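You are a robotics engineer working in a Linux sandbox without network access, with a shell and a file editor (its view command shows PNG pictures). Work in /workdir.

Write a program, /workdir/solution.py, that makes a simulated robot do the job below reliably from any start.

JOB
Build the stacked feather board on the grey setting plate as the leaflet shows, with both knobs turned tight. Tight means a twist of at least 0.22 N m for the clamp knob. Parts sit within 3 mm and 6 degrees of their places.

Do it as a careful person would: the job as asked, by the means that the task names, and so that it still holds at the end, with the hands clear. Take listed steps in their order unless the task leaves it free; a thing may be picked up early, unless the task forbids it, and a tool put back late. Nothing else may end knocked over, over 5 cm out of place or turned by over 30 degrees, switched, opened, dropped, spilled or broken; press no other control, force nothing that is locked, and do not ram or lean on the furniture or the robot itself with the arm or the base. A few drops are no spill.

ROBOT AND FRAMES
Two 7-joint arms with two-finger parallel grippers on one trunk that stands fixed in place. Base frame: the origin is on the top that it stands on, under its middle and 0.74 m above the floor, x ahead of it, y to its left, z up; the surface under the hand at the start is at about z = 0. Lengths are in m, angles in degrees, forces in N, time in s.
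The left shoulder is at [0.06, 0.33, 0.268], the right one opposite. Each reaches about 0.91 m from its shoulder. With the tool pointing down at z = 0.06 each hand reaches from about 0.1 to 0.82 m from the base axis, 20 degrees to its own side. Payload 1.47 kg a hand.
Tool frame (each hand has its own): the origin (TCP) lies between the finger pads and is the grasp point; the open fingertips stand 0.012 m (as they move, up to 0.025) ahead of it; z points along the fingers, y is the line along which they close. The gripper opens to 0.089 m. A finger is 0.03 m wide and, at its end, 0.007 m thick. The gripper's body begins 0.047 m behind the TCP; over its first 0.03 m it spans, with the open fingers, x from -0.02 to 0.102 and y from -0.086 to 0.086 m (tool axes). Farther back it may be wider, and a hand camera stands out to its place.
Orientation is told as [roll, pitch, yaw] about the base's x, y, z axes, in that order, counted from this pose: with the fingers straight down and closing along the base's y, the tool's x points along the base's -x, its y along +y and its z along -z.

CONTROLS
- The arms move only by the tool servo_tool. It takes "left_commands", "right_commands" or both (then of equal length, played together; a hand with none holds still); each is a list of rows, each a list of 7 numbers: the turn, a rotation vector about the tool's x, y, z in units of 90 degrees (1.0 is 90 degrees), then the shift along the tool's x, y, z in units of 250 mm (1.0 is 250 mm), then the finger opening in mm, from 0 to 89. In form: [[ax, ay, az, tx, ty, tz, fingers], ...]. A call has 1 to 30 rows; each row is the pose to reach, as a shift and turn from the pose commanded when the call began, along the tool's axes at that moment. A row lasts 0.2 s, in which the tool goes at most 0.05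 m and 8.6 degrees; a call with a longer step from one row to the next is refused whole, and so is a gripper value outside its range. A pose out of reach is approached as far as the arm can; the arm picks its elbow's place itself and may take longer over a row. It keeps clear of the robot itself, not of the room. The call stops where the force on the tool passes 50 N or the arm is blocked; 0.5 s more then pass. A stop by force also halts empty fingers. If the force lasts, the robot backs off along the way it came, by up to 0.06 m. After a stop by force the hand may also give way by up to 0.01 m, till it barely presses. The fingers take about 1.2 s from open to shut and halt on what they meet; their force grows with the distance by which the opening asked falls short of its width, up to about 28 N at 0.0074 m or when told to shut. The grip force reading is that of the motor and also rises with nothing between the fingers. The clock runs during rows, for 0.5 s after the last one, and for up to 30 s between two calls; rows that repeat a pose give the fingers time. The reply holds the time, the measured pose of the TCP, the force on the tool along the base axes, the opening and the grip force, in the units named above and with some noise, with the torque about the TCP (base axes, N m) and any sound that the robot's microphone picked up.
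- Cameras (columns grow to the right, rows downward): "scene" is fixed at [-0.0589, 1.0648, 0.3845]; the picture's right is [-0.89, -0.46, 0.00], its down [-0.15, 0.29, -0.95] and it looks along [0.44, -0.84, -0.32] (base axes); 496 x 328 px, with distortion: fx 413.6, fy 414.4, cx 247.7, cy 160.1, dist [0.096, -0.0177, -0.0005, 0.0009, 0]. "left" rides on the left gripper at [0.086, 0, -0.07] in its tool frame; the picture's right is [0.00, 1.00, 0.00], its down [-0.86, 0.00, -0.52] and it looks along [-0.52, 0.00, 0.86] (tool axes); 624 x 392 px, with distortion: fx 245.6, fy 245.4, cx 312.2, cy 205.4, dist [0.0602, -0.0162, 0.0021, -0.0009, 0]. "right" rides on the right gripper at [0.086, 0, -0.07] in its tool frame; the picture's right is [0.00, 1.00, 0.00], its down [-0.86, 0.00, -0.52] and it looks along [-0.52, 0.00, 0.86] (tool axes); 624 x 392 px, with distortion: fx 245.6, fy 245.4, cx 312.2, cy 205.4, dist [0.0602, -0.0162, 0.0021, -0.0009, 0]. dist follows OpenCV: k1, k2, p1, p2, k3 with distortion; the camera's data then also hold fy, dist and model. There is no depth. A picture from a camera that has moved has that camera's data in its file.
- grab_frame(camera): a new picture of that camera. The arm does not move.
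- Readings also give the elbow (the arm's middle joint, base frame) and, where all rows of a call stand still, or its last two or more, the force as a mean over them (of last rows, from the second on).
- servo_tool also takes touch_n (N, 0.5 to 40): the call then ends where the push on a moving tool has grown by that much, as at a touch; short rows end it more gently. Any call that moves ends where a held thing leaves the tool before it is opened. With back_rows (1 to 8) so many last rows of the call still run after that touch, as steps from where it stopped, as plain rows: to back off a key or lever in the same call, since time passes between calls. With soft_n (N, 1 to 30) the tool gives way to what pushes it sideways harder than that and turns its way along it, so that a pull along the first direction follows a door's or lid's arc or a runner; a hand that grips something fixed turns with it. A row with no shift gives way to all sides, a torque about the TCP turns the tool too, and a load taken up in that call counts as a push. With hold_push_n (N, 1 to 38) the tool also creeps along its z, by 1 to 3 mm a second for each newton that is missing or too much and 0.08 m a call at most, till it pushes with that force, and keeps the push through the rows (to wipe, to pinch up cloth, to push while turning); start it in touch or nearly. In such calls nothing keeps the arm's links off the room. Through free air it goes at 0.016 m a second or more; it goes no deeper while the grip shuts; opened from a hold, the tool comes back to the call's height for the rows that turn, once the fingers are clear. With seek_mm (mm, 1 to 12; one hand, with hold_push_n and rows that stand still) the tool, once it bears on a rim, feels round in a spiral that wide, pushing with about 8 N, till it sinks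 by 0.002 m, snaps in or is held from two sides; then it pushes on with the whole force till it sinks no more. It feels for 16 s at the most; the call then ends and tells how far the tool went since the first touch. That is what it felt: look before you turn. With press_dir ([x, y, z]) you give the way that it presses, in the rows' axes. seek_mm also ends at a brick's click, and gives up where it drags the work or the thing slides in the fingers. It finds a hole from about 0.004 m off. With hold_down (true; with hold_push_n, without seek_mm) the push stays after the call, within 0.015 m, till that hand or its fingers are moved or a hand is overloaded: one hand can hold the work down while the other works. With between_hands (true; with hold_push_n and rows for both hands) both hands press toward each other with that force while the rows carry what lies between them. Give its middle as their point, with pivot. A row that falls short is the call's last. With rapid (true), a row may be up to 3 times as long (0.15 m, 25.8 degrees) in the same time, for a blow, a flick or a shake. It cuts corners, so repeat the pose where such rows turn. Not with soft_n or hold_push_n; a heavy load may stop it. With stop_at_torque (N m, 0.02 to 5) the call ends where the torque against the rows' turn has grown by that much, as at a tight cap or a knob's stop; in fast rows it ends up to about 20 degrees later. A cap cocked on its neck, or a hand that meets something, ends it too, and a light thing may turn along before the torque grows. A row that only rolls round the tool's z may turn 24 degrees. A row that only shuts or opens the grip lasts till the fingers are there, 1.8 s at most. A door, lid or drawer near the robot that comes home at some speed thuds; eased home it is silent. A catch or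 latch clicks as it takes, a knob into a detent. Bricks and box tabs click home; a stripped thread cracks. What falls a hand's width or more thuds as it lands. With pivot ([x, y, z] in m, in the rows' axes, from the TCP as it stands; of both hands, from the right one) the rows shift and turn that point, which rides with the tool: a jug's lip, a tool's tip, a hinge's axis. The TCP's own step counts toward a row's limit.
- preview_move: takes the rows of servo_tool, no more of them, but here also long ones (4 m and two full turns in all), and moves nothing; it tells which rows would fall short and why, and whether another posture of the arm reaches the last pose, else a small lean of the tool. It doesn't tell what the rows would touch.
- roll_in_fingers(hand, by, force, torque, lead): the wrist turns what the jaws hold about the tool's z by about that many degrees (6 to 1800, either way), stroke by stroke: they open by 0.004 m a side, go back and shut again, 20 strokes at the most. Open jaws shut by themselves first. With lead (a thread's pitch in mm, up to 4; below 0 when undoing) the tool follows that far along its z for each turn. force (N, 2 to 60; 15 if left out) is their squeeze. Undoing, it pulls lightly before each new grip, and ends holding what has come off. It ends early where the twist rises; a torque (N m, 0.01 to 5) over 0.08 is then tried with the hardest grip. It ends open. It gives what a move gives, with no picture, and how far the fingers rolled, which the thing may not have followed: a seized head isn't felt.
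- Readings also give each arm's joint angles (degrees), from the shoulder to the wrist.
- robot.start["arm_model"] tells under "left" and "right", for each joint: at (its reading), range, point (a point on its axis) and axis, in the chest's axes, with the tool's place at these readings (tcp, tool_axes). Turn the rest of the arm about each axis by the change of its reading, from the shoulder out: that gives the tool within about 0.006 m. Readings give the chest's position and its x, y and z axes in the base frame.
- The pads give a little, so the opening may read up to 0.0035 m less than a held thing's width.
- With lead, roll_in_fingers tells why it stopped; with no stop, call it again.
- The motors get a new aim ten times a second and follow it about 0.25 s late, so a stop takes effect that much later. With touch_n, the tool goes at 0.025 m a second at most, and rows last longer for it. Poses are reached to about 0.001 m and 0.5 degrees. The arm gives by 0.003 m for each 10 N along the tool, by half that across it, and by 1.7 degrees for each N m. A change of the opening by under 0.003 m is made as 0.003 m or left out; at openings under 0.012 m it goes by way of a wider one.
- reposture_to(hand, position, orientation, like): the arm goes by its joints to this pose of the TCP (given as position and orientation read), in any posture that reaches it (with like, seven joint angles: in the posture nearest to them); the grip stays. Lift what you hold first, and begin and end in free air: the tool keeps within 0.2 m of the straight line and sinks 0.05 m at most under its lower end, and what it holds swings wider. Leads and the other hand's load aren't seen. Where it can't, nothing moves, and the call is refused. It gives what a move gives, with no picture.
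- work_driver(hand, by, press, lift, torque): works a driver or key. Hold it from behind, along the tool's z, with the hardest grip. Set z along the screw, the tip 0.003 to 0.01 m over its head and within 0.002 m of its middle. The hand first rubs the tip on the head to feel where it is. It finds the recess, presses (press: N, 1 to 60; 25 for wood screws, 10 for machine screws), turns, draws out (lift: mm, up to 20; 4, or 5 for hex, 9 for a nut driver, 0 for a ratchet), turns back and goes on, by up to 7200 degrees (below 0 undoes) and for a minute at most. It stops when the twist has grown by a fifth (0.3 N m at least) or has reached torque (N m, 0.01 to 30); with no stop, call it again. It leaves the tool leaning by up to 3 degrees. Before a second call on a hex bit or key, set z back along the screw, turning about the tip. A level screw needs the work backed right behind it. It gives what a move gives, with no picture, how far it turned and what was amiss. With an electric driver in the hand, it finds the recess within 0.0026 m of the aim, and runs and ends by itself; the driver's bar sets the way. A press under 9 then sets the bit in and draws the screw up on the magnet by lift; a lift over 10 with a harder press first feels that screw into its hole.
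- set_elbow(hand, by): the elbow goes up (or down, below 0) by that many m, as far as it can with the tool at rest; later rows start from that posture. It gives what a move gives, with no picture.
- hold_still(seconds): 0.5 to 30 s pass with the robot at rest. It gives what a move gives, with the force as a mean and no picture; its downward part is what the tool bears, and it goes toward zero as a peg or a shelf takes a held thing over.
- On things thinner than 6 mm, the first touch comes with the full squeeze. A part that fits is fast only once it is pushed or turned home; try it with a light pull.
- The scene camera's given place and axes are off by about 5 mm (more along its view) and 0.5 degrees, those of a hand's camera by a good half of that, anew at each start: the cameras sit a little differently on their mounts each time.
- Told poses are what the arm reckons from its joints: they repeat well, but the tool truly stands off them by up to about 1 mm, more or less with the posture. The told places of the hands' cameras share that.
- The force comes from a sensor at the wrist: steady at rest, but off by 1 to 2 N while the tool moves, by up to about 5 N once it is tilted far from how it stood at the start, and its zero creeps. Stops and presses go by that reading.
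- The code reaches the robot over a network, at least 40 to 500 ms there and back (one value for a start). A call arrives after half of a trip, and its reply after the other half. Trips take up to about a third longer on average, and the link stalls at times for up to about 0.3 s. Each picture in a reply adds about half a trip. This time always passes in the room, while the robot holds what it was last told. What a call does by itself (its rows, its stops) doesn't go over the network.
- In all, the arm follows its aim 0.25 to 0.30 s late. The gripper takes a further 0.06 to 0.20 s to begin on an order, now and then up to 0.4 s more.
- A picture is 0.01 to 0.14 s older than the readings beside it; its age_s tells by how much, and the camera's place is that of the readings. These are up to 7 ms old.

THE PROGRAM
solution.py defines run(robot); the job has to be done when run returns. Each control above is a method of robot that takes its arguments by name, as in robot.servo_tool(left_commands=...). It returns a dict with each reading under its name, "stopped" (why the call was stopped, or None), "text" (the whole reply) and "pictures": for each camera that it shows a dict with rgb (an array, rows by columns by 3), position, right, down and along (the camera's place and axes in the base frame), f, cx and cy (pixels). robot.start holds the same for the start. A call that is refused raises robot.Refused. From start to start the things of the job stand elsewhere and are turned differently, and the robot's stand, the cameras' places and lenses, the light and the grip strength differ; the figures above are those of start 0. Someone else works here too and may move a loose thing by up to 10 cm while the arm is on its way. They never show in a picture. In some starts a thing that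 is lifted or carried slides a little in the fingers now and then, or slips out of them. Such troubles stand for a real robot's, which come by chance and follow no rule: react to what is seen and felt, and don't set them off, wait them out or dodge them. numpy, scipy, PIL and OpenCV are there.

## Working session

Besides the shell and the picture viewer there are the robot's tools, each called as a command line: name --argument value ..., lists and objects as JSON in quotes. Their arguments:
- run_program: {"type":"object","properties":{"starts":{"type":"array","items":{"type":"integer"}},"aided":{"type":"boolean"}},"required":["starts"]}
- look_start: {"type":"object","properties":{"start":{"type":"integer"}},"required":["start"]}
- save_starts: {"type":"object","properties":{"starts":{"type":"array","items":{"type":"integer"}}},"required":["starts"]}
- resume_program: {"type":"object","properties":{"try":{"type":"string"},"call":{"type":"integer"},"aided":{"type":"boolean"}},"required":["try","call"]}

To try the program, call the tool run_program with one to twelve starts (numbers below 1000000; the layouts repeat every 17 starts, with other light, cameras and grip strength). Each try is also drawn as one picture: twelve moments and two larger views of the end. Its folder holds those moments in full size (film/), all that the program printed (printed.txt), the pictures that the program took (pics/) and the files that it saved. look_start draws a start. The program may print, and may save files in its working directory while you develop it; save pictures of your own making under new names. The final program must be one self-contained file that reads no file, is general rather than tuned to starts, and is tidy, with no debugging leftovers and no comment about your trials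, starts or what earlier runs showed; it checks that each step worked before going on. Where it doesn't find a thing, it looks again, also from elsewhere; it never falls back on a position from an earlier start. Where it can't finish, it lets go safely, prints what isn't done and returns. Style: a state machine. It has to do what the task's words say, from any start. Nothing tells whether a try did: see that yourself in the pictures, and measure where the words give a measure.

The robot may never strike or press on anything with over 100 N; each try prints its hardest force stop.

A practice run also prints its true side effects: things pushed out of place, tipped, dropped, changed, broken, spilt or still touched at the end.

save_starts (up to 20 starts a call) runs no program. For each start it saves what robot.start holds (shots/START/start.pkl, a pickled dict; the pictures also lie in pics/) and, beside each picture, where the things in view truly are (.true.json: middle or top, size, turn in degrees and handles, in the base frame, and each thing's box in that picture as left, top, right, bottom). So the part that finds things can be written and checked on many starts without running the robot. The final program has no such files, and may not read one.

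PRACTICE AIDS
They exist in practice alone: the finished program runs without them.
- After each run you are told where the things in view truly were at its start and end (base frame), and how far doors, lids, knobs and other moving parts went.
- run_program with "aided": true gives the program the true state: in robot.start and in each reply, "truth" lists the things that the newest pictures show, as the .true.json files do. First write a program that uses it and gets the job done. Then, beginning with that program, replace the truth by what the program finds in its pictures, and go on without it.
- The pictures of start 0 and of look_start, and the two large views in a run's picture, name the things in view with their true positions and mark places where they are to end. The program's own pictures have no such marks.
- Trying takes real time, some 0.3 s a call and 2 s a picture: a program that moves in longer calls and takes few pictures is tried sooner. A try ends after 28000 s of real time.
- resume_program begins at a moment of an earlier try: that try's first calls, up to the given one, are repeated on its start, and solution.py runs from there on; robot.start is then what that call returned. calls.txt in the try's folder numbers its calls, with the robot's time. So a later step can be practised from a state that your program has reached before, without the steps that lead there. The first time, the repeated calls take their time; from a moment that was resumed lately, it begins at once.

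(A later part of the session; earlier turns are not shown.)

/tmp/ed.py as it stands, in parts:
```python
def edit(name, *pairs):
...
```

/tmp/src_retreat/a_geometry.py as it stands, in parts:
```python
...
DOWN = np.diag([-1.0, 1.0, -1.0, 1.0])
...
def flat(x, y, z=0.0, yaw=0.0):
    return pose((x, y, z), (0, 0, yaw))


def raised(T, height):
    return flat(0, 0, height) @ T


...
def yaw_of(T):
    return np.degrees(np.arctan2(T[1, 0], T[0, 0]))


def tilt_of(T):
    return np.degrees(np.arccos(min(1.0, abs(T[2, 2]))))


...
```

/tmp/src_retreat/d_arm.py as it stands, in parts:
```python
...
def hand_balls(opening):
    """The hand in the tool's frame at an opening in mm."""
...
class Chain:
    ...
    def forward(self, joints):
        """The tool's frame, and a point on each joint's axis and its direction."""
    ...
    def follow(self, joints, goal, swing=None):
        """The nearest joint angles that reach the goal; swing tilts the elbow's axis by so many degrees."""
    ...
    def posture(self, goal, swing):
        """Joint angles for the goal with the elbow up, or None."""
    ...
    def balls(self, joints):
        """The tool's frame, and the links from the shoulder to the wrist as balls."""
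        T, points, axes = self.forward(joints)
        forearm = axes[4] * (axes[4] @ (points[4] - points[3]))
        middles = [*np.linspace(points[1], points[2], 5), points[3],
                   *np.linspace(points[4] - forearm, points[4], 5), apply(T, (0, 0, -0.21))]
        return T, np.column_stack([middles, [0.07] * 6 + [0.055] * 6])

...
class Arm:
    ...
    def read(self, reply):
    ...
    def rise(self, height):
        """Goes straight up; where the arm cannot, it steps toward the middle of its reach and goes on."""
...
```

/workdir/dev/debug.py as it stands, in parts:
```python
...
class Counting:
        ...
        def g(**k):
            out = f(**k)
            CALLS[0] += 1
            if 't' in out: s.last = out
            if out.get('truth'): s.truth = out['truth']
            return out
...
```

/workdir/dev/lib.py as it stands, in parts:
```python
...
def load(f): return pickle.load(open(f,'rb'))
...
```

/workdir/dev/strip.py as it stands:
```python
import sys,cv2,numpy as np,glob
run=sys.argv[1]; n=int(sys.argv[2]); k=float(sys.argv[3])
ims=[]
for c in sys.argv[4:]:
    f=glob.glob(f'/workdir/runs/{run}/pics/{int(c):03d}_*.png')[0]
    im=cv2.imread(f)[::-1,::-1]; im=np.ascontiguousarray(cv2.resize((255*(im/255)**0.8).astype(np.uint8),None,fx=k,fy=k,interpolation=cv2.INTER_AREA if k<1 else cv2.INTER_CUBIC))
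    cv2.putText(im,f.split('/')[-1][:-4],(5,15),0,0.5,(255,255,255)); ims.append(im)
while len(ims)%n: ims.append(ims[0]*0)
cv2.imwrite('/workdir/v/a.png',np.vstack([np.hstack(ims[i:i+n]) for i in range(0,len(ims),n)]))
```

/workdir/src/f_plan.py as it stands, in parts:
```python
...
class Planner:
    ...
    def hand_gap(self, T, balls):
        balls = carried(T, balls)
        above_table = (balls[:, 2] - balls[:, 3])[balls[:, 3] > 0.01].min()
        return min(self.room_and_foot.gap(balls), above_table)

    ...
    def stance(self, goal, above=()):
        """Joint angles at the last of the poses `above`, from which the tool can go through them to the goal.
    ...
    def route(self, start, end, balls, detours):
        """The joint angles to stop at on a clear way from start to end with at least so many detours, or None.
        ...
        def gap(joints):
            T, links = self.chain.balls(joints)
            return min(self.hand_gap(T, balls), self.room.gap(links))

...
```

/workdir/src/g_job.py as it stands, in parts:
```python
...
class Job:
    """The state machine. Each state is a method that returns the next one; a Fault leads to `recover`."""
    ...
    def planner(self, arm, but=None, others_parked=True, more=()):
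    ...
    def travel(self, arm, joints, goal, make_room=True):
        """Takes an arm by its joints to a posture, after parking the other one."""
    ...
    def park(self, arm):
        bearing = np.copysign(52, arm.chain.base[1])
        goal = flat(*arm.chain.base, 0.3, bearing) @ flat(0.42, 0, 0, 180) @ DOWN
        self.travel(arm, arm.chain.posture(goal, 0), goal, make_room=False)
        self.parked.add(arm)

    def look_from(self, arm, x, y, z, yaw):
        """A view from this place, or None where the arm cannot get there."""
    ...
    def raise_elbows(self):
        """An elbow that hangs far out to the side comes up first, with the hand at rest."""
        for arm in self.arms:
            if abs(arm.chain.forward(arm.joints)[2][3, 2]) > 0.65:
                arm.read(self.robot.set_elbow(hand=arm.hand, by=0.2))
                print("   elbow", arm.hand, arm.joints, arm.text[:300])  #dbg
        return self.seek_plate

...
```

```bash
cd /workdir; for s in 102 261; do cat runs/052_start$s/log.txt; cat runs/052_start$s/calls.txt | cut -c1-400; done; head -30 runs/052_start16/log.txt; head -12 runs/052_start16/calls.txt
```

```text
   elbow left [ 84.6  12.2 -94.9 113.4  13.2  68.2 164.7] t: 1.7
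left_position: [0.5295, 0.3727, 0.2516]
left_orientation: [-0.1, 0.0, 0.1]
left_ft_force: [0.0, -0.3, -0.2]
left_moment: [0.05, 0.0, 0.0]
left_opening: 0.0888
left_finger_force: 0.0
left_joint angles: [84.6, 12.2, -94.9, 113.4, 13.2, 68.2, 164.7]
left_elbow: [0.1181, 0.2781, 0.5548]
left hand
seek_plate: the setting plate is not in sight
Not done: mitre bar, body, feather, feather, feather, feather, feather, spacer, spacer, body, feather, feather, feather, feather, feather, knob, knob
1 1.7 s set_elbow
2 4.1 s reposture_to
3 6.5 s reposture_to
   elbow left [ 105.     7.8 -115.   115.7    7.5   67.7  166.7] t: 1.8
left_position: [0.5148, 0.3871, 0.256]
left_orientation: [0.1, 0.0, -0.1]
left_ft_force: [-0.3, 0.2, -0.1]
left_moment: [-0.03, -0.05, 0.0]
left_opening: 0.0888
left_finger_force: 0.1
left_joint angles: [105.0, 7.8, -115.0, 115.7, 7.5, 67.7, 166.7]
left_elbow: [0.1011, 0.3012, 0.5612]
left ha
seek_plate: the setting plate is not in sight
Not done: mitre bar, body, feather, feather, feather, feather, feather, spacer, spacer, body, feather, feather, feather, feather, feather, knob, knob
1 1.8 s set_elbow
2 4.2 s reposture_to
3 6.5 s reposture_to
calibrated left 9 [ 87.17   2.71 -68.76] [334.69 269.75] -89.99 0.96
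calibrated right 5 [ 85.11   0.85 -71.36] [334.78 269.82] -90.02 0.97
{'mitre bar': 1, 'body': 2, 'feather': 10, 'spacer': 2, 'knob': 2}
[choose call 40 t 68]
   None  feather [189. 370.] left [ -28.  -52.  -44.  168.    6.   87. -126.] gap 6 lean 50 50  
   refused left [-14. -27.  -1. 135.  -0.  72. -32.] [array([-15., -27.,  -0., 135.,  -0.,  71., -33.]), array([ -28.,  -52.,  -44.,  168.,    6.,   87., -126.])]
   refused left [-30. -27.  -2. 135.  -1.  71. -70.] [array([-32., -27.,  -0., 135.,  -0.,  71., -71.]), array([ -28.,  -52.,  -44.,  168.,    6.,   87., -126.])]
   refused left [-14. -27.   0. 135.  -0.  71. -89.] [array([-32., -27.,  -0., 135.,  -0.,  71., -71.]), array([-14., -27.,  -0., 135.,  -0.,  71., -90.]), array([ -28.,  -52.,  -44.,  168.,    6.,   87., -126.])]
approach: the left arm has no clear route
[recover call 48 t 94]
1 3.6 s reposture_to
2 4.8 s reposture_to
3 7.0 s reposture_to
4 9.2 s reposture_to
5 11.4 s reposture_to
6 13.6 s reposture_to
7 14.6 s reposture_to
8 14.6 s grab_frame
9 17.1 s reposture_to
10 17.2 s grab_frame
11 18.5 s reposture_to
12 18.6 s grab_frame
```

```bash
cd /workdir; cat > /tmp/t4.py <<'E'
exec(open('/workdir/dev/lib.py').read())
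class Sim:
    class Refused(Exception): pass
    def __init__(s,start): s.start=start
for k,q0 in ((102,[84.6,12.2,-94.9,113.4,13.2,68.2,164.7]),(261,[105.0, 7.8, -115.0, 115.7, 7.5, 67.7, 166.7])):
    s=load(f'/workdir/shots/{k}/start.pkl'); j=Job(Sim(s)); L,R=j.arms; L.joints=np.array(q0)
    def rp(arm):
        def f(q,goal): arm.joints=q; arm.pose=arm.aim=goal
        return f
    for a in j.arms: a.reposture=rp(a)
    j.park(R)
    pl=j.planner(L,None,False); balls=hand_balls(89); ch=L.chain
    goal=flat(0.3,0.17,0.26,0)@DOWN; end=pl.stance(goal)[0]
    def drawn_in(joints, swing):
            T = ch.forward(joints)[0]
            out = T[:2, 3] - ch.base
            bearing = np.clip(np.arctan2(out[1], out[0]), -1.1, 1.1)
            place = ch.base + 0.34 * np.array([np.cos(bearing), np.sin(bearing)])
            return ch.follow(joints, flat(*place, 0.27, yaw_of(T @ DOWN)) @ DOWN, swing)
    print(drawn_in(L.joints,0),drawn_in((L.joints+end)/2,0))
    stops=[L.joints,*[drawn_in(q,None) for q in np.linspace(L.joints,end,5)],end]
    print(np.array(stops).round())
    for a,b in zip(stops,stops[1:3]):
      for joints in np.linspace(a,b,7):
        T,links=L.chain.balls(joints); print('   ',joints.round(),T[:3,3].round(2),round(tilt_of(T)),'%.3f %.3f'%(pl.hand_gap(T,balls),pl.room.gap(links)))
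      print()
E
OMP_NUM_THREADS=1 python /tmp/t4.py
```

```text
[ 174.96    26.782 -180.075  135.553   -0.059   71.237  175.018] [ 17.504 -26.738   0.105 135.518   0.051  71.245  14.661]
[[  85.   12.  -95.  113.   13.   68.  165.]
 [ 118.   41. -136.  134.   28.   79.  149.]
 [  57.  -37.  -41.  134.  -24.   77.  120.]
 [  55.  -32.  -30.  135.  -16.   74.   30.]
 [  45.  -28.  -15.  135.   -7.   72.  -57.]
 [  34.  -27.   -0.  136.   -0.   71. -146.]
 [  34.  -38.   -0.  145.   -0.   73. -146.]]
    [ 85.  12. -95. 113.  13.  68. 165.] [0.53 0.37 0.25] 0 -0.000 0.098
    [  90.   17. -102.  117.   16.   70.  162.] [0.5  0.37 0.24] 3 -0.004 0.098
    [  96.   22. -108.  120.   18.   72.  159.] [0.48 0.38 0.24] 5 -0.005 0.098
    [ 101.   26. -115.  124.   20.   74.  157.] [0.46 0.38 0.24] 6 0.006 0.098
    [ 107.   31. -122.  127.   23.   75.  154.] [0.44 0.37 0.25] 5 0.027 0.098
    [ 112.   36. -129.  131.   25.   77.  151.] [0.42 0.37 0.26] 3 0.048 0.098
    [ 118.   41. -136.  134.   28.   79.  149.] [0.4  0.36 0.27] 0 0.070 0.098

    [ 118.   41. -136.  134.   28.   79.  149.] [0.4  0.36 0.27] 0 0.070 0.098
    [ 108.   28. -120.  134.   19.   79.  144.] [0.38 0.37 0.19] 17 0.029 0.098
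    [  97.   15. -104.  134.   10.   78.  139.] [0.35 0.36 0.14] 28 0.018 0.038
    [ 87.   2. -88. 134.   2.  78. 134.] [0.35 0.33 0.13] 32 -0.004 0.015
    [ 77. -11. -72. 134.  -7.  78. 129.] [0.35 0.31 0.14] 28 0.011 0.038
    [ 67. -24. -56. 134. -15.  77. 124.] [0.38 0.29 0.19] 17 0.006 0.098
    [ 57. -37. -41. 134. -24.  77. 120.] [0.4  0.3  0.27] 0 0.036 0.098

[ 172.996   26.823 -180.063  135.523   -0.051   71.308  172.722] [ 17.4   -26.825   0.008 135.513  -0.003  71.313  13.299]
[[ 105.    8. -115.  116.    8.   68.  167.]
 [ 117.   40. -136.  134.   27.   79.  147.]
 [  56.  -37.  -41.  134.  -24.   77.  118.]
 [  60.  -34.  -35.  135.  -19.   75.   31.]
 [  50.  -28.  -18.  135.   -9.   72.  -56.]
 [  34.  -27.    0.  136.   -0.   71. -146.]
 [  34.  -38.    0.  145.   -0.   73. -146.]]
    [ 105.    8. -115.  116.    8.   68.  167.] [0.52 0.39 0.26] 0 0.004 0.098
    [ 107.   13. -119.  119.   11.   70.  163.] [0.49 0.39 0.25] 2 -0.000 0.098
    [ 109.   19. -122.  122.   14.   71.  160.] [0.47 0.39 0.25] 3 -0.001 0.098
    [ 111.   24. -126.  125.   17.   73.  157.] [0.45 0.39 0.25] 4 0.015 0.098
    [ 113.   29. -129.  128.   21.   75.  154.] [0.43 0.38 0.26] 3 0.035 0.098
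    [ 115.   35. -133.  131.   24.   77.  150.] [0.41 0.38 0.26] 2 0.053 0.098
    [ 117.   40. -136.  134.   27.   79.  147.] [0.4  0.37 0.27] 0 0.071 0.098

    [ 117.   40. -136.  134.   27.   79.  147.] [0.4  0.37 0.27] 0 0.071 0.098
    [ 107.   27. -120.  134.   19.   78.  142.] [0.38 0.38 0.19] 17 0.030 0.098
    [  96.   14. -104.  134.   10.   78.  137.] [0.35 0.36 0.14] 28 0.017 0.038
    [ 86.   1. -88. 134.   2.  78. 132.] [0.35 0.34 0.13] 32 -0.004 0.015
    [ 76. -12. -72. 134.  -7.  78. 127.] [0.36 0.31 0.14] 28 0.010 0.038
    [ 66. -24. -57. 134. -15.  77. 123.] [0.38 0.3  0.19] 17 0.005 0.098
    [ 56. -37. -41. 134. -24.  77. 118.] [0.4  0.3  0.27] 0 0.036 0.098
```

```bash
cd /workdir; cat > /tmp/t3.py <<'E'
exec(open('/workdir/dev/lib.py').read())
class Sim:
    class Refused(Exception): pass
    def __init__(s,start): s.start=start
H=float(sys.argv[1])
for k in list(range(17))+[102]+list(range(200,280)):
  for resid in (20,12,6) if k in (102,261) else (12,):
    s=load(f'/workdir/shots/{k}/start.pkl'); j=Job(Sim(s)); L,R=j.arms; j0=[a.joints.copy() for a in j.arms]
    log=[]
    def rp(arm):
        def f(q,goal): arm.joints=q; arm.pose=arm.aim=goal; log.append(arm.hand[0])
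        return f
    for a in j.arms:
        a.reposture=rp(a); a.look=lambda: 1
        T=a.chain.forward(a.joints)[0]
        for z in np.linspace(T[2,3],max(H,T[2,3]),10):
            T=raised(T,z-T[2,3]); a.joints=a.chain.follow(a.joints,T)
        sw=np.degrees(np.arcsin(a.chain.forward(a.joints)[2][3,2]))
        if abs(sw)>40:
            for t in np.linspace(sw,np.sign(sw)*resid,20): a.joints=a.chain.follow(a.joints,T,t)
    j1=[a.joints.copy() for a in j.arms]
    try: j.park(R); pr='ok'
    except Fault: pr='NOPARK'
    ok=j.look_from(L,0.3,0.17,0.26,0)
    if pr!='ok' or not ok or len(log)>4 or k in (102,261,16): print(k,pr,ok,''.join(log),s['left_position'],j0[0].round(),j1[0].round(),s['right_position'],j0[1].round())
E
OMP_NUM_THREADS=1 python /tmp/t3.py 0.34; OMP_NUM_THREADS=1 python /tmp/t3.py 0.3
```

```text
16 ok 1 rrll [0.44, 0.3839, 0.25] [-57. -24.  43. 130.  18.  69. 157.] [-58. -25.  39. 117.  16.  84. 157.] [0.5333, 0.0224, 0.2604] [  22.   24.   19.   81.   -8.   76. -138.]
102 ok None rr [0.5296, 0.3729, 0.2518] [  67.   65. -109.  108.   60.   98.  132.] [  82.   20. -100.  100.   20.   85.  159.] [0.3874, -0.0562, 0.2813] [  36.  -10.    3.  119.    1.   71. -141.]
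102 ok None rr [0.5296, 0.3729, 0.2518] [  67.   65. -109.  108.   60.   98.  132.] [  88.   12. -101.  100.   12.   82.  165.] [0.3874, -0.0562, 0.2813] [  36.  -10.    3.  119.    1.   71. -141.]
102 ok None rr [0.5296, 0.3729, 0.2518] [  67.   65. -109.  108.   60.   98.  132.] [  96.    6. -105.  100.    6.   82.  170.] [0.3874, -0.0562, 0.2813] [  36.  -10.    3.  119.    1.   71. -141.]
261 ok None rr [0.5148, 0.3872, 0.256] [  66.   66. -112.  110.   59.  100.  129.] [  87.   21. -107.  102.   20.   85.  156.] [0.3887, -0.048, 0.323] [  36.   -9.    4.  111.    1.   78. -140.]
261 ok None rr [0.5148, 0.3872, 0.256] [  66.   66. -112.  110.   59.  100.  129.] [  97.   13. -111.  103.   12.   82.  163.] [0.3887, -0.048, 0.323] [  36.   -9.    4.  111.    1.   78. -140.]
261 ok None rr [0.5148, 0.3872, 0.256] [  66.   66. -112.  110.   59.  100.  129.] [ 113.    7. -124.  103.    6.   81.  168.] [0.3887, -0.048, 0.323] [  36.   -9.    4.  111.    1.   78. -140.]
16 ok 1 rll [0.44, 0.3839, 0.25] [-57. -24.  43. 130.  18.  69. 157.] [-57. -26.  41. 123.  17.  77. 157.] [0.5333, 0.0224, 0.2604] [  22.   24.   19.   81.   -8.   76. -138.]
102 ok None rr [0.5296, 0.3729, 0.2518] [  67.   65. -109.  108.   60.   98.  132.] [ 83.  20. -99. 106.  20.  78. 159.] [0.3874, -0.0562, 0.2813] [  36.  -10.    3.  119.    1.   71. -141.]
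102 ok None rr [0.5296, 0.3729, 0.2518] [  67.   65. -109.  108.   60.   98.  132.] [  89.   12. -100.  107.   12.   76.  165.] [0.3874, -0.0562, 0.2813] [  36.  -10.    3.  119.    1.   71. -141.]
102 ok None rr [0.5296, 0.3729, 0.2518] [  67.   65. -109.  108.   60.   98.  132.] [  97.    6. -106.  107.    6.   75.  170.] [0.3874, -0.0562, 0.2813] [  36.  -10.    3.  119.    1.   71. -141.]
261 ok None rr [0.5148, 0.3872, 0.256] [  66.   66. -112.  110.   59.  100.  129.] [  88.   21. -106.  109.   20.   78.  156.] [0.3887, -0.048, 0.323] [  36.   -9.    4.  111.    1.   78. -140.]
261 ok None rr [0.5148, 0.3872, 0.256] [  66.   66. -112.  110.   59.  100.  129.] [  98.   13. -111.  109.   12.   76.  163.] [0.3887, -0.048, 0.323] [  36.   -9.    4.  111.    1.   78. -140.]
261 ok None rr [0.5148, 0.3872, 0.256] [  66.   66. -112.  110.   59.  100.  129.] [ 114.    7. -125.  109.    6.   75.  168.] [0.3887, -0.048, 0.323] [  36.   -9.    4.  111.    1.   78. -140.]
```

```bash
cd /workdir; cat > /tmp/t6.py <<'E'
exec(open('/workdir/dev/lib.py').read())
class Sim:
    class Refused(Exception): pass
    def __init__(s,start): s.start=start
for k in [102,261]:
  for resid in (59,20,12,6):
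    s=load(f'/workdir/shots/{k}/start.pkl'); j=Job(Sim(s)); L,R=j.arms
    def rp(arm):
        def f(q,goal): arm.joints=q; arm.pose=arm.aim=goal
        return f
    for a in j.arms: a.reposture=rp(a)
    j.park(R); a=L
    T=a.chain.forward(a.joints)[0]
    for z in np.linspace(T[2,3],0.34,10):
        T=raised(T,z-T[2,3]); a.joints=a.chain.follow(a.joints,T)
    sw=np.degrees(np.arcsin(a.chain.forward(a.joints)[2][3,2]))
    for t in np.linspace(sw,np.sign(sw)*resid,20): a.joints=a.chain.follow(a.joints,T,t)
    pl=j.planner(L,None,False); balls=hand_balls(89)
    for name,goal in (('look',flat(0.3,0.17,0.26,0)@DOWN),('same-90',flat(*T[:3,3],-90)@DOWN),('same90',flat(*T[:3,3],90)@DOWN),('park',flat(*a.chain.base, 0.3, 52) @ flat(0.42, 0, 0, 180) @ DOWN)):
        end=a.chain.posture(goal,0); g=[]
        for q in np.linspace(a.joints,end,20):
            Tq,links=a.chain.balls(q); g.append((pl.hand_gap(Tq,balls),pl.room.gap(links),Tq[2,3]))
        r=pl.route(a.joints,end,balls,0)
        print(k,resid,name,a.joints.round(),end.round(),np.array(g).min(0),r and len(r))
E
OMP_NUM_THREADS=1 python /tmp/t6.py
```

```text
Traceback (most recent call last):
  File "/tmp/t6.py", line 17, in <module>
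    for t in np.linspace(sw,np.sign(sw)*resid,20): a.joints=a.chain.follow(a.joints,T,t)
                                                            ~~~~~~~~~~~~~~^^^^^^^^^^^^^^
  File "<string>", line 652, in follow
  File "<string>", line 641, in forward
TypeError: unsupported operand type(s) for -: 'NoneType' and 'float'
```

```bash
cd /workdir; sed -i 's/for t in np.linspace(sw,np.sign(sw)\*resid,20): a.joints/for t in np.linspace(sw,np.sign(sw)*resid,20) if resid<50 else (): a.joints/' /tmp/t6.py; OMP_NUM_THREADS=1 python /tmp/t6.py
```

```text
102 59 look [  63.   58. -114.   96.   54.  107.  135.] [  34.  -38.   -0.  145.   -0.   73. -146.] [-0.029  0.049  0.179] None
102 59 same-90 [  63.   58. -114.   96.   54.  107.  135.] [ -5.  -1.  -0. 100.   0.  81.  85.] [-0.019  0.088  0.195] None
102 59 same90 [  63.   58. -114.   96.   54.  107.  135.] [ -5.  -1.  -0. 100.   0.  81. -95.] [-0.02   0.088  0.195] None
102 59 park [  63.   58. -114.   96.   54.  107.  135.] [-52. -11.  -0. 117.  -0.  74.   0.] [-0.018  0.077  0.179] None
102 20 look [  82.   20. -100.  100.   20.   85.  159.] [  34.  -38.   -0.  145.   -0.   73. -146.] [-0.007  0.098  0.23 ] None
102 20 same-90 [  82.   20. -100.  100.   20.   85.  159.] [ -5.  -1.  -0. 100.   0.  81.  85.] [0.017 0.098 0.276] 2
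102 20 same90 [  82.   20. -100.  100.   20.   85.  159.] [ -5.  -1.  -0. 100.   0.  81. -95.] [0.018 0.098 0.276] 2
102 20 park [  82.   20. -100.  100.   20.   85.  159.] [-52. -11.  -0. 117.  -0.  74.   0.] [-0.004  0.098  0.251] None
102 12 look [  88.   12. -101.  100.   12.   82.  165.] [  34.  -38.   -0.  145.   -0.   73. -146.] [-0.004  0.098  0.243] None
102 12 same-90 [  88.   12. -101.  100.   12.   82.  165.] [ -5.  -1.  -0. 100.   0.  81.  85.] [0.042 0.098 0.299] 2
102 12 same90 [  88.   12. -101.  100.   12.   82.  165.] [ -5.  -1.  -0. 100.   0.  81. -95.] [0.043 0.098 0.299] 2
102 12 park [  88.   12. -101.  100.   12.   82.  165.] [-52. -11.  -0. 117.  -0.  74.   0.] [0.011 0.098 0.27 ] None
102 6 look [  96.    6. -105.  100.    6.   82.  170.] [  34.  -38.   -0.  145.   -0.   73. -146.] [-0.004  0.098  0.25 ] None
102 6 same-90 [  96.    6. -105.  100.    6.   82.  170.] [ -5.  -1.  -0. 100.   0.  81.  85.] [0.061 0.098 0.316] 2
102 6 same90 [  96.    6. -105.  100.    6.   82.  170.] [ -5.  -1.  -0. 100.   0.  81. -95.] [0.061 0.098 0.316] 2
102 6 park [  96.    6. -105.  100.    6.   82.  170.] [-52. -11.  -0. 117.  -0.  74.   0.] [0.027 0.098 0.284] 2
261 59 look [  63.   59. -116.   98.   54.  108.  131.] [  34.  -38.    0.  145.   -0.   73. -146.] [-0.032  0.039  0.172] None
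261 59 same-90 [  63.   59. -116.   98.   54.  108.  131.] [ -7.  -4.   0. 103.  -0.  81.  83.] [-0.027  0.078  0.188] None
261 59 same90 [  63.   59. -116.   98.   54.  108.  131.] [ -7.  -4.   0. 103.  -0.  81. -97.] [-0.021  0.078  0.188] None
261 59 park [  63.   59. -116.   98.   54.  108.  131.] [-52. -11.   0. 117.  -0.  74.   0.] [-0.008  0.073  0.171] None
261 20 look [  87.   21. -107.  102.   20.   85.  156.] [  34.  -38.    0.  145.   -0.   73. -146.] [-0.008  0.098  0.217] None
261 20 same-90 [  87.   21. -107.  102.   20.   85.  156.] [ -7.  -4.   0. 103.  -0.  81.  83.] [0.005 0.098 0.266] None
261 20 same90 [  87.   21. -107.  102.   20.   85.  156.] [ -7.  -4.   0. 103.  -0.  81. -97.] [0.007 0.098 0.266] None
261 20 park [  87.   21. -107.  102.   20.   85.  156.] [-52. -11.   0. 117.  -0.  74.   0.] [-0.007  0.098  0.241] None
261 12 look [  97.   13. -111.  103.   12.   82.  163.] [  34.  -38.    0.  145.   -0.   73. -146.] [-0.007  0.098  0.227] None
261 12 same-90 [  97.   13. -111.  103.   12.   82.  163.] [ -7.  -4.   0. 103.  -0.  81.  83.] [0.029 0.098 0.287] 2
261 12 same90 [  97.   13. -111.  103.   12.   82.  163.] [ -7.  -4.   0. 103.  -0.  81. -97.] [0.03  0.098 0.287] 2
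261 12 park [  97.   13. -111.  103.   12.   82.  163.] [-52. -11.   0. 117.  -0.  74.   0.] [-0.001  0.098  0.259] None
261 6 look [ 113.    7. -124.  103.    6.   81.  168.] [  34.  -38.    0.  145.   -0.   73. -146.] [-0.007  0.098  0.224] None
261 6 same-90 [ 113.    7. -124.  103.    6.   81.  168.] [ -7.  -4.   0. 103.  -0.  81.  83.] [0.045 0.098 0.301] 2
261 6 same90 [ 113.    7. -124.  103.    6.   81.  168.] [ -7.  -4.   0. 103.  -0.  81. -97.] [0.046 0.098 0.301] 2
261 6 park [ 113.    7. -124.  103.    6.   81.  168.] [-52. -11.   0. 117.  -0.  74.   0.] [0.011 0.098 0.269] None
```

```bash
cd /workdir; cat > /tmp/e1.py <<'E'
exec(open('/workdir/dev/ed.py').read())
edit('g_job.py',
'''        """An elbow that hangs far out to the side comes up first, with the hand at rest."""
''','''        """An arm whose elbow hangs far out to the side first takes the usual posture, with its hand high up."""
''',
'''                arm.read(self.robot.set_elbow(hand=arm.hand, by=0.2))
                print("   elbow", arm.hand, arm.joints, arm.text[:300])  #dbg
''','''                arm.rise(0.37)
                arm.read(self.robot.set_elbow(hand=arm.hand, by=0.25))
                print("   elbow", arm.hand, arm.joints)  #dbg
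                goal = flat(*arm.aim[:3, 3], 90) @ DOWN
                self.travel(arm, arm.chain.posture(goal, 0), goal, make_room=False)
''')
E
python /tmp/e1.py; python build.py dev cap=40
```

```text
2156 lines
```

run_program --starts '[102,261]' --aided true

```text
start 102: the program ran to its end; ended at 91 s after 45 calls; force stops 0; side effects: none; picture: runs/053_start102/film.png
truly, at the start (base frame, m): mitre bar middle [0.441, 0.225, 0.045], turned -91.0 degrees; feather board body middle [0.232, 0.51, 0.01], turned -99.0 degrees; feather middle [0.392, -0.022, 0.008], turned 152.0 degrees; feather middle [0.503, 0.154, 0.008], turned -108.0 degrees; feather middle [0.339, 0.053, 0.008], turned -179.0 degrees; feather middle [0.188, 0.163, 0.008], turned -107.0 degrees; feather board body middle [0.433, 0.463, 0.01], turned 103.0 degrees; feather middle [0.417, 0.066, 0.008], turned -73.0 degrees; feather middle [0.187, 0.038, 0.008], turned 179.0 degrees; feather middle [0.27, -0.006, 0.008], turned 37.0 degrees; feather middle [0.498, -0.102, 0.008], turned 166.0 degrees; spacer middle [0.224, 0.242, 0.014], turned -171.0 degrees; spacer middle [0.488, 0.292, 0.014], turned -143.0 degrees; clamp knob middle [0.324, -0.211, 0.013], turned 79.0 degrees; clamp knob middle [0.614, -0.189, 0.013], turned 53.0 degrees; feather board leaflet middle [0.644, 0.22, 0.133], turned -90.0 degrees
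truly, at the end (base frame, m): mitre bar middle [0.441, 0.225, 0.045], turned -91.0 degrees; feather board body middle [0.232, 0.51, 0.01], turned -99.0 degrees; feather middle [0.392, -0.022, 0.008], turned 152.0 degrees; feather middle [0.503, 0.154, 0.008], turned -108.0 degrees; feather middle [0.339, 0.053, 0.008], turned -179.0 degrees; feather middle [0.188, 0.163, 0.008], turned -107.0 degrees; feather board body middle [0.433, 0.463, 0.01], turned 103.0 degrees; feather middle [0.055, -0.098, 0.008], turned 60.0 degrees; feather middle [0.417, 0.066, 0.008], turned -73.0 degrees; feather middle [0.187, 0.038, 0.008], turned 179.0 degrees; feather middle [0.27, -0.006, 0.008], turned 37.0 degrees; feather middle [0.498, -0.102, 0.008], turned 166.0 degrees; spacer middle [0.224, 0.242, 0.014], turned -171.0 degrees; spacer middle [0.488, 0.292, 0.014], turned -143.0 degrees; clamp knob middle [0.324, -0.211, 0.013], turned 79.0 degrees; feather board leaflet middle [0.644, 0.22, 0.133], turned -90.0 degrees

start 261: the program ran to its end; ended at 72 s after 43 calls; force stops 0; side effects: none; picture: runs/053_start261/film.png
truly, at the start (base frame, m): mitre bar middle [0.425, 0.271, 0.045], turned -100.0 degrees; feather board body middle [0.153, 0.487, 0.01], turned -89.0 degrees; feather middle [0.246, -0.027, 0.008], turned -52.0 degrees; feather middle [0.136, 0.143, 0.008], turned 115.0 degrees; feather middle [0.184, -0.096, 0.008], turned -89.0 degrees; feather middle [0.265, 0.055, 0.008], turned -176.0 degrees; feather middle [0.546, -0.08, 0.008], turned -93.0 degrees; feather board body middle [0.361, 0.497, 0.01], turned 106.0 degrees; feather middle [0.168, 0.293, 0.008], turned -50.0 degrees; feather middle [0.142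, 0.077, 0.008], turned -2.0 degrees; feather middle [0.381, -0.007, 0.008], turned -175.0 degrees; feather middle [0.266, -0.112, 0.008], turned -150.0 degrees; feather middle [0.325, -0.224, 0.008], turned 34.0 degrees; spacer middle [0.424, 0.119, 0.014], turned 169.0 degrees; clamp knob middle [0.367, 0.083, 0.013], turned -35.0 degrees; clamp knob middle [0.368, -0.145, 0.013], turned -39.0 degrees
truly, at the end (base frame, m): mitre bar middle [0.425, 0.271, 0.045], turned -100.0 degrees; feather board body middle [0.153, 0.487, 0.01], turned -89.0 degrees; feather middle [0.246, -0.027, 0.008], turned -52.0 degrees; feather middle [0.136, 0.143, 0.008], turned 115.0 degrees; feather middle [0.265, 0.055, 0.008], turned -176.0 degrees; feather middle [0.546, -0.08, 0.008], turned -93.0 degrees; feather board body middle [0.361, 0.497, 0.01], turned 106.0 degrees; feather middle [0.168, 0.293, 0.008], turned -50.0 degrees; feather middle [0.142, 0.077, 0.008], turned -2.0 degrees; feather middle [0.381, -0.007, 0.008], turned -175.0 degrees; feather middle [0.266, -0.112, 0.008], turned -150.0 degrees; spacer middle [0.424, 0.119, 0.014], turned 169.0 degrees; spacer middle [0.091, -0.032, 0.014], turned -123.0 degrees; clamp knob middle [0.367, 0.083, 0.013], turned -35.0 degrees; clamp knob middle [0.368, -0.145, 0.013], turned -39.0 degrees; feather board leaflet middle [0.564, 0.202, 0.133], turned -90.0 degrees
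```

```bash
cd /workdir; for s in 102 261; do cat runs/053_start$s/log.txt; head -9 runs/053_start$s/calls.txt | cut -c1-400; done; ls runs/045_start95/pics | sed -n '1,4p'; python dev/strip.py runs/045_start95 2 1.0 654 656; cat runs/045_start95/printed.txt
```

```text
   elbow left [ 89.7   6.2 -99.4  94.5   6.3  86.6 170. ]
calibrated left 9 [ 89.72  -1.93 -72.39] [334.84 219.79] -90.08 0.96
calibrated right 5 [ 85.05  -0.06 -68.63] [334.94 219.88] -90.05 0.99
{'mitre bar': 1, 'body': 2, 'feather': 10, 'spacer': 2, 'knob': 2}
[choose call 40 t 74]
   (0, 0)  mitre bar [441. 225.] right [ 57.  54.  -0.  46.  -0.  80. -32.] gap 7 lean 0 0  
1 1.8 s servo_tool
2 3.5 s set_elbow
3 7.0 s reposture_to
4 10.4 s reposture_to
5 12.8 s reposture_to
6 15.9 s reposture_to
7 17.7 s reposture_to
8 17.8 s grab_frame
9 20.2 s reposture_to
   elbow left [  90.9   14.5 -108.1   97.    13.7   87.7  161.5]
calibrated left 10 [ 85.97   0.13 -68.96] [284.94 219.61] -90.07 0.98
calibrated right 6 [ 87.    -0.5  -70.76] [284.95 219.83] -89.98 0.98
{'mitre bar': 1, 'body': 2, 'feather': 10, 'spacer': 2, 'knob': 2}
[choose call 43 t 72]
1 1.8 s servo_tool
2 3.3 s set_elbow
3 6.7 s reposture_to
4 10.0 s reposture_to
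5 12.2 s reposture_to
6 14.4 s reposture_to
7 16.2 s reposture_to
8 16.3 s grab_frame
9 18.7 s reposture_to
000_left.json
000_left.png
000_right.json
000_right.png
line_up: the feather has slid in the fingers
take: the feather is out of reach this way
check: the knob is not in its seat
The feather board is built.Traceback (most recent call last):
  File "/workdir/dev/strip.py", line 5, in <module>
    f=glob.glob(f'/workdir/runs/{run}/pics/{int(c):03d}_*.png')[0]
      ~~~~~~~~~~~~~~~~~~~~~~~~~~~~~~~~~~~~~~~~~~~~~~~~~~~~~~~~~^^^
IndexError: list index out of range
```

View /workdir/v/a.png

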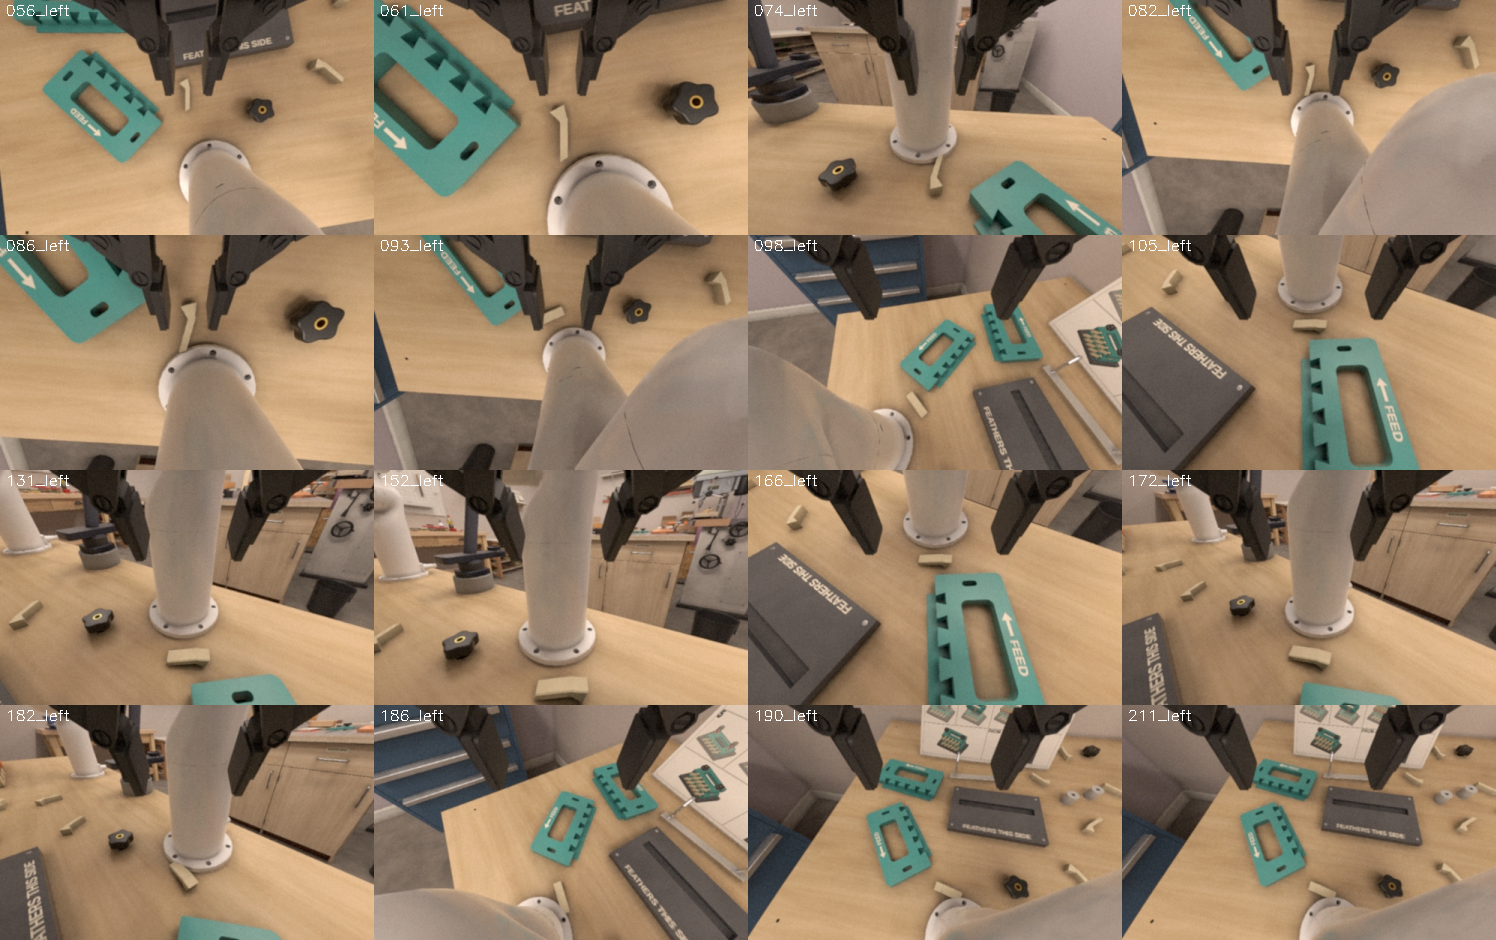

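```bash
cd /workdir; ls runs/045_start95/pics/*.png | tail -14 | tr '\n' ' '; python dev/strip.py 045_start95 3 0.8 $(ls runs/045_start95/pics/*.png | tail -14 | head -9 | sed 's/.*pics\///; s/_.*//' | tr '\n' ' ')
```

```text
runs/045_start95/pics/586_left.png runs/045_start95/pics/592_left.png runs/045_start95/pics/594_left.png runs/045_start95/pics/654_left.png runs/045_start95/pics/656_left.png runs/045_start95/pics/661_left.png runs/045_start95/pics/663_left.png runs/045_start95/pics/675_left.png runs/045_start95/pics/679_left.png runs/045_start95/pics/683_left.png runs/045_start95/pics/689_left.png runs/045_start95/pics/702_left.png runs/045_start95/pics/704_left.png runs/045_start95/pics/762_left.png 
```

View /workdir/v/a.png

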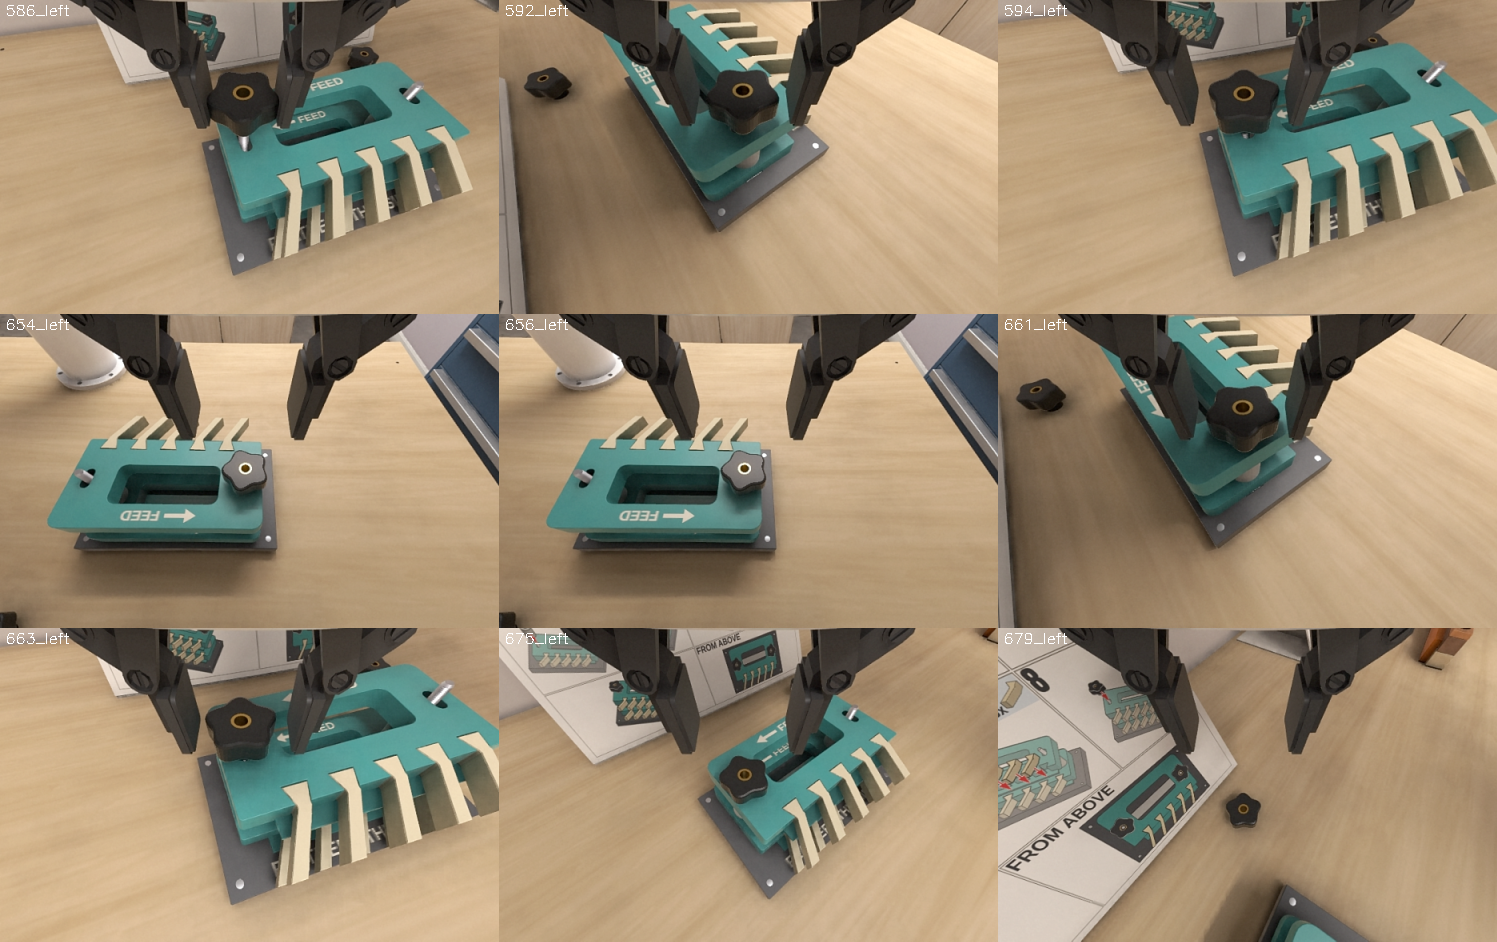

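```bash
cd /workdir/dev; cat x20.py; (time OMP_NUM_THREADS=1 timeout 560 python x20.py all) 2>&1 | tail -50
```

```text
from lib import *
import lib,io
from multiprocessing import Pool
H=load('/tmp/hunts.pkl')
def setup(h):
    j=state(h['run'],h['state']); B=j.bench; sh=SN[h['shape']]
    B.built=[Part(SN[n],T) for n,T in h['built']]; B.loose=[Part(SN[n],T,tilt_of(T)>5 or T[2,3]>0.003) for n,T in h['loose']]
    if h['tag']=='examine': B.loose=[p for p in B.loose if p.shape is not sh or norm(p.middle[:2]-h['place'])>0.004]
    return j,B,sh,[View(p,p['tool'],p['mount'],88.8) for p in h['views']]
def one(i):
    h=H[i]; j,B,sh,V=setup(h); t=time.time(); o=io.StringIO(); lib.VERBOSE='-v' in sys.argv
    with contextlib.redirect_stdout(o): T=best_of(B.find_fallen(V,sh,h['place'],0.18 if h['tag']=='hunt' else 0.06,j.seat(STEPS[h['step']]),[(*h['place'],Part(sh,h['held']).floor)] if h['tag']=='examine' else ()),0.2 if h['tag']=='examine' else 0.35)
    tr=[x for x in h['truth'] if norm(x[0][:2]-h['place'])<(0.2 if h['tag']=='hunt' else 0.07)]
    if not B.lacks(sh): return None
    m=None if T is None else Part(sh,T).middle
    e=min([norm(m-x[0]) for x in h['truth']],default=9) if T is not None else None
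    kind='none' if T is None and not tr else 'MISS' if T is None else 'ok' if e<0.0065 else 'OFF' if e<0.03 else 'FALSE'
    pickle.dump(T,open(f'/tmp/T_{i}.pkl','wb')) if kind in('ok','OFF') else 0
    return kind,h['shape'],f"{i} {h['run'][4:]} c{h['call']} {h['tag']} {h['shape']} {kind} {'' if m is None else (m*1000).round()} {'' if T is None else round(np.degrees(np.arccos(T[2,2])))} true {[((x[0]*1000).round().tolist(),x[1]) for x in tr]} {o.getvalue().strip()} t{time.time()-t:.0f}"
if __name__=='__main__':
    sel=[int(a) for a in sys.argv[1:] if a.isdigit()] or [i for i,h in enumerate(H) if h['shape'].split()[-1] in sys.argv or 'all' in sys.argv]
    with Pool(2) as p: R=[r for r in p.map(one,sel,1) if r]
    for k,s,l in R:
        if k not in('none','ok') or '-a' in sys.argv and k=='ok' or '-v' in sys.argv: print(l)
    print(collections.Counter(r[:2] for r in R))
61 start1 c1007 examine knob FALSE [612.  84.  10.] 180 true [] fallen [0.26, 0.49, 0.47] t2
62 start1 c1018 hunt knob FALSE [612.  82.  10.] 180 true [] fallen [0.57] t1
63 start1 c1042 examine knob FALSE [611.  83.  10.] 180 true [] fallen [0.51, 0.51, 0.49] t1
77 start10 c992 hunt knob OFF [445. 833.  10.] 180 true [] fallen [0.75] t1
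101 start12 c430 hunt spacer OFF [308. 238.  32.] 90 true [] fallen [0.64, 0.65, 0.31] t2
121 start16 c170 hunt feather OFF [169. 163.   6.] 90 true [([156.0, 169.0, 6.0], 90)] fallen [0.53] t1
129 start16 c702 hunt feather MISS   true [([359.0, 314.0, 36.0], 87)] fallen [] t0
130 start16 c821 hunt feather MISS   true [([359.0, 314.0, 36.0], 87)] fallen [] t0
131 start16 c829 hunt feather MISS   true [([359.0, 314.0, 36.0], 87)] fallen [] t0
132 start16 c835 hunt feather MISS   true [([359.0, 314.0, 36.0], 87)] fallen [] t0
133 start16 c843 hunt feather MISS   true [([359.0, 314.0, 36.0], 87)] fallen [] t0
135 start3 c92 examine body OFF [435. 233.  28.] 0 true [([430.0, 232.0, 23.0], 11)] fallen [0.59, 0.4, 0.39, 0.59, 0.59] t3
143 start4 c397 hunt spacer FALSE [371. 138.  29.] 63 true [] fallen [0.48, 0.53, 0.53] t2
155 start5 c395 hunt feather OFF [258. 189.   6.] 90 true [([242.0, 189.0, 6.0], 90)] fallen [0.52] t1
165 start5 c607 hunt spacer OFF [367. 465.  35.] 16 true [] fallen [0.46, 0.4, 0.45, 0.46] t2
185 start8 c88 hunt body OFF [374.  40.  51.] 127 true [([370.0, 39.0, 68.0], 53)] fallen [0.2, 0.23, 0.49] t2
186 start8 c94 examine body OFF [372.  35.  63.] 50 true [([370.0, 39.0, 68.0], 53)] fallen [0.56, 0.55, -0.06] t2
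187 start8 c116 hunt body OFF [377.  32.  47.] 42 true [([376.0, 37.0, 65.0], 48)] fallen [0.3, 0.29, 0.56] t2
188 start8 c122 examine body OFF [380.  36.  58.] 133 true [([376.0, 37.0, 65.0], 48)] fallen [0.65, 0.71, 0.66, 0.69] t3
189 start8 c144 hunt body OFF [435.  24.  28.] 0 true [([431.0, 22.0, 22.0], 12)] fallen [0.58, 0.57, 0.53, 0.54, 0.53] t3
196 start38 c610 hunt feather MISS   true [([92.0, 11.0, 8.0], 180)] fallen [0.22] t1
198 start38 c622 hunt feather MISS   true [([92.0, 11.0, 8.0], 180)] fallen [0.2] t1
224 start41 c501 examine feather MISS   true [([304.0, 124.0, 90.0], 90)] fallen [0.19, 0.19] t2
226 start41 c528 examine feather FALSE [306. 156. 103.] 64 true [([308.0, 128.0, 90.0], 90)] fallen [0.33] t1
229 start41 c769 hunt knob FALSE [369. -40.  10.] 180 true [] fallen [0.63] t1
232 start41 c814 hunt knob FALSE [360. -41.  10.] 180 true [] fallen [0.64] t1
235 start41 c994 hunt knob FALSE [439. -54.  10.] 180 true [] fallen [0.7] t1
236 start41 c1000 examine knob FALSE [438. -54.  10.] 180 true [] fallen [0.65, 0.65] t1
238 start41 c1051 hunt knob FALSE [461.  80.  10.] 180 true [] fallen [0.63, 0.63] t1
239 start41 c1057 examine knob FALSE [461.  80.  10.] 180 true [] fallen [0.6, 0.6] t2
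240 start41 c1084 hunt knob FALSE [483.  84.  19.] 90 true [] fallen [0.72] t1
243 start42 c351 hunt body OFF [260. 128.  10.] 0 true [([256.0, 128.0, 20.0], 11)] fallen [0.67, 0.66, 0.45] t2
244 start42 c360 examine body OFF [262. 124.  22.] 13 true [([256.0, 128.0, 20.0], 11)] fallen [0.68, 0.64, 0.65, 0.69] t3
246 start42 c574 hunt feather MISS   true [([257.0, 20.0, 8.0], 0)] fallen [] t0
259 start43 c850 hunt feather MISS   true [([109.0, 324.0, 8.0], 180)] fallen [] t0
263 start43 c965 hunt feather MISS   true [([109.0, 324.0, 8.0], 180)] fallen [] t0
283 start47 c99 hunt mitre bar MISS   true [([300.0, 220.0, 53.0], 0)] fallen [0.29, 0.26, 0.29, 0.29, 0.26] t6
284 start47 c105 hunt mitre bar FALSE [323. 222.  28.] 0 true [([300.0, 220.0, 53.0], 0)] fallen [0.56, 0.61, 0.59, 0.61, 0.59] t6
285 start47 c111 hunt mitre bar OFF [301. 219.  28.] 0 true [([300.0, 220.0, 53.0], 0)] fallen [0.91, 0.91, 0.91, 0.85, 0.89] t6
286 start47 c117 hunt mitre bar FALSE [302. 199.  28.] 0 true [] fallen [0.42, 0.46, 0.44, 0.45, 0.41] t6
288 start48 c623 hunt knob FALSE [450.  56.  10.] 180 true [] fallen [0.67] t1
289 start48 c629 examine knob FALSE [451.  53.  18.] 58 true [] fallen [0.62, 0.62] t2
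290 start49 c92 hunt body OFF [432. 262.  28.] 0 true [([435.0, 264.0, 21.0], 12)] fallen [0.81, 0.57, 0.58] t2
312 start75 c707 examine knob FALSE [299. 276.  10.] 180 true [] fallen [0.58, 0.58] t2
313 start75 c772 examine knob FALSE [321. 281.  10.] 180 true [] fallen [0.6, 0.6] t1
Counter({('ok', 'feather'): 135, ('ok', 'spacer'): 40, ('none', 'spacer'): 28, ('none', 'feather'): 19, ('FALSE', 'knob'): 16, ('MISS', 'feather'): 11, ('none', 'knob'): 9, ('OFF', 'body'): 9, ('ok', 'knob'): 7, ('OFF', 'feather'): 3, ('FALSE', 'spacer'): 3, ('OFF', 'spacer'): 2, ('ok', 'body'): 2, ('FALSE', 'mitre bar'): 2, ('OFF', 'knob'): 1, ('FALSE', 'feather'): 1, ('MISS', 'mitre bar'): 1, ('OFF', 'mitre bar'): 1, ('none', 'mitre bar'): 1})

real	3m42.304s
user	6m58.416s
sys	0m12.839s
```

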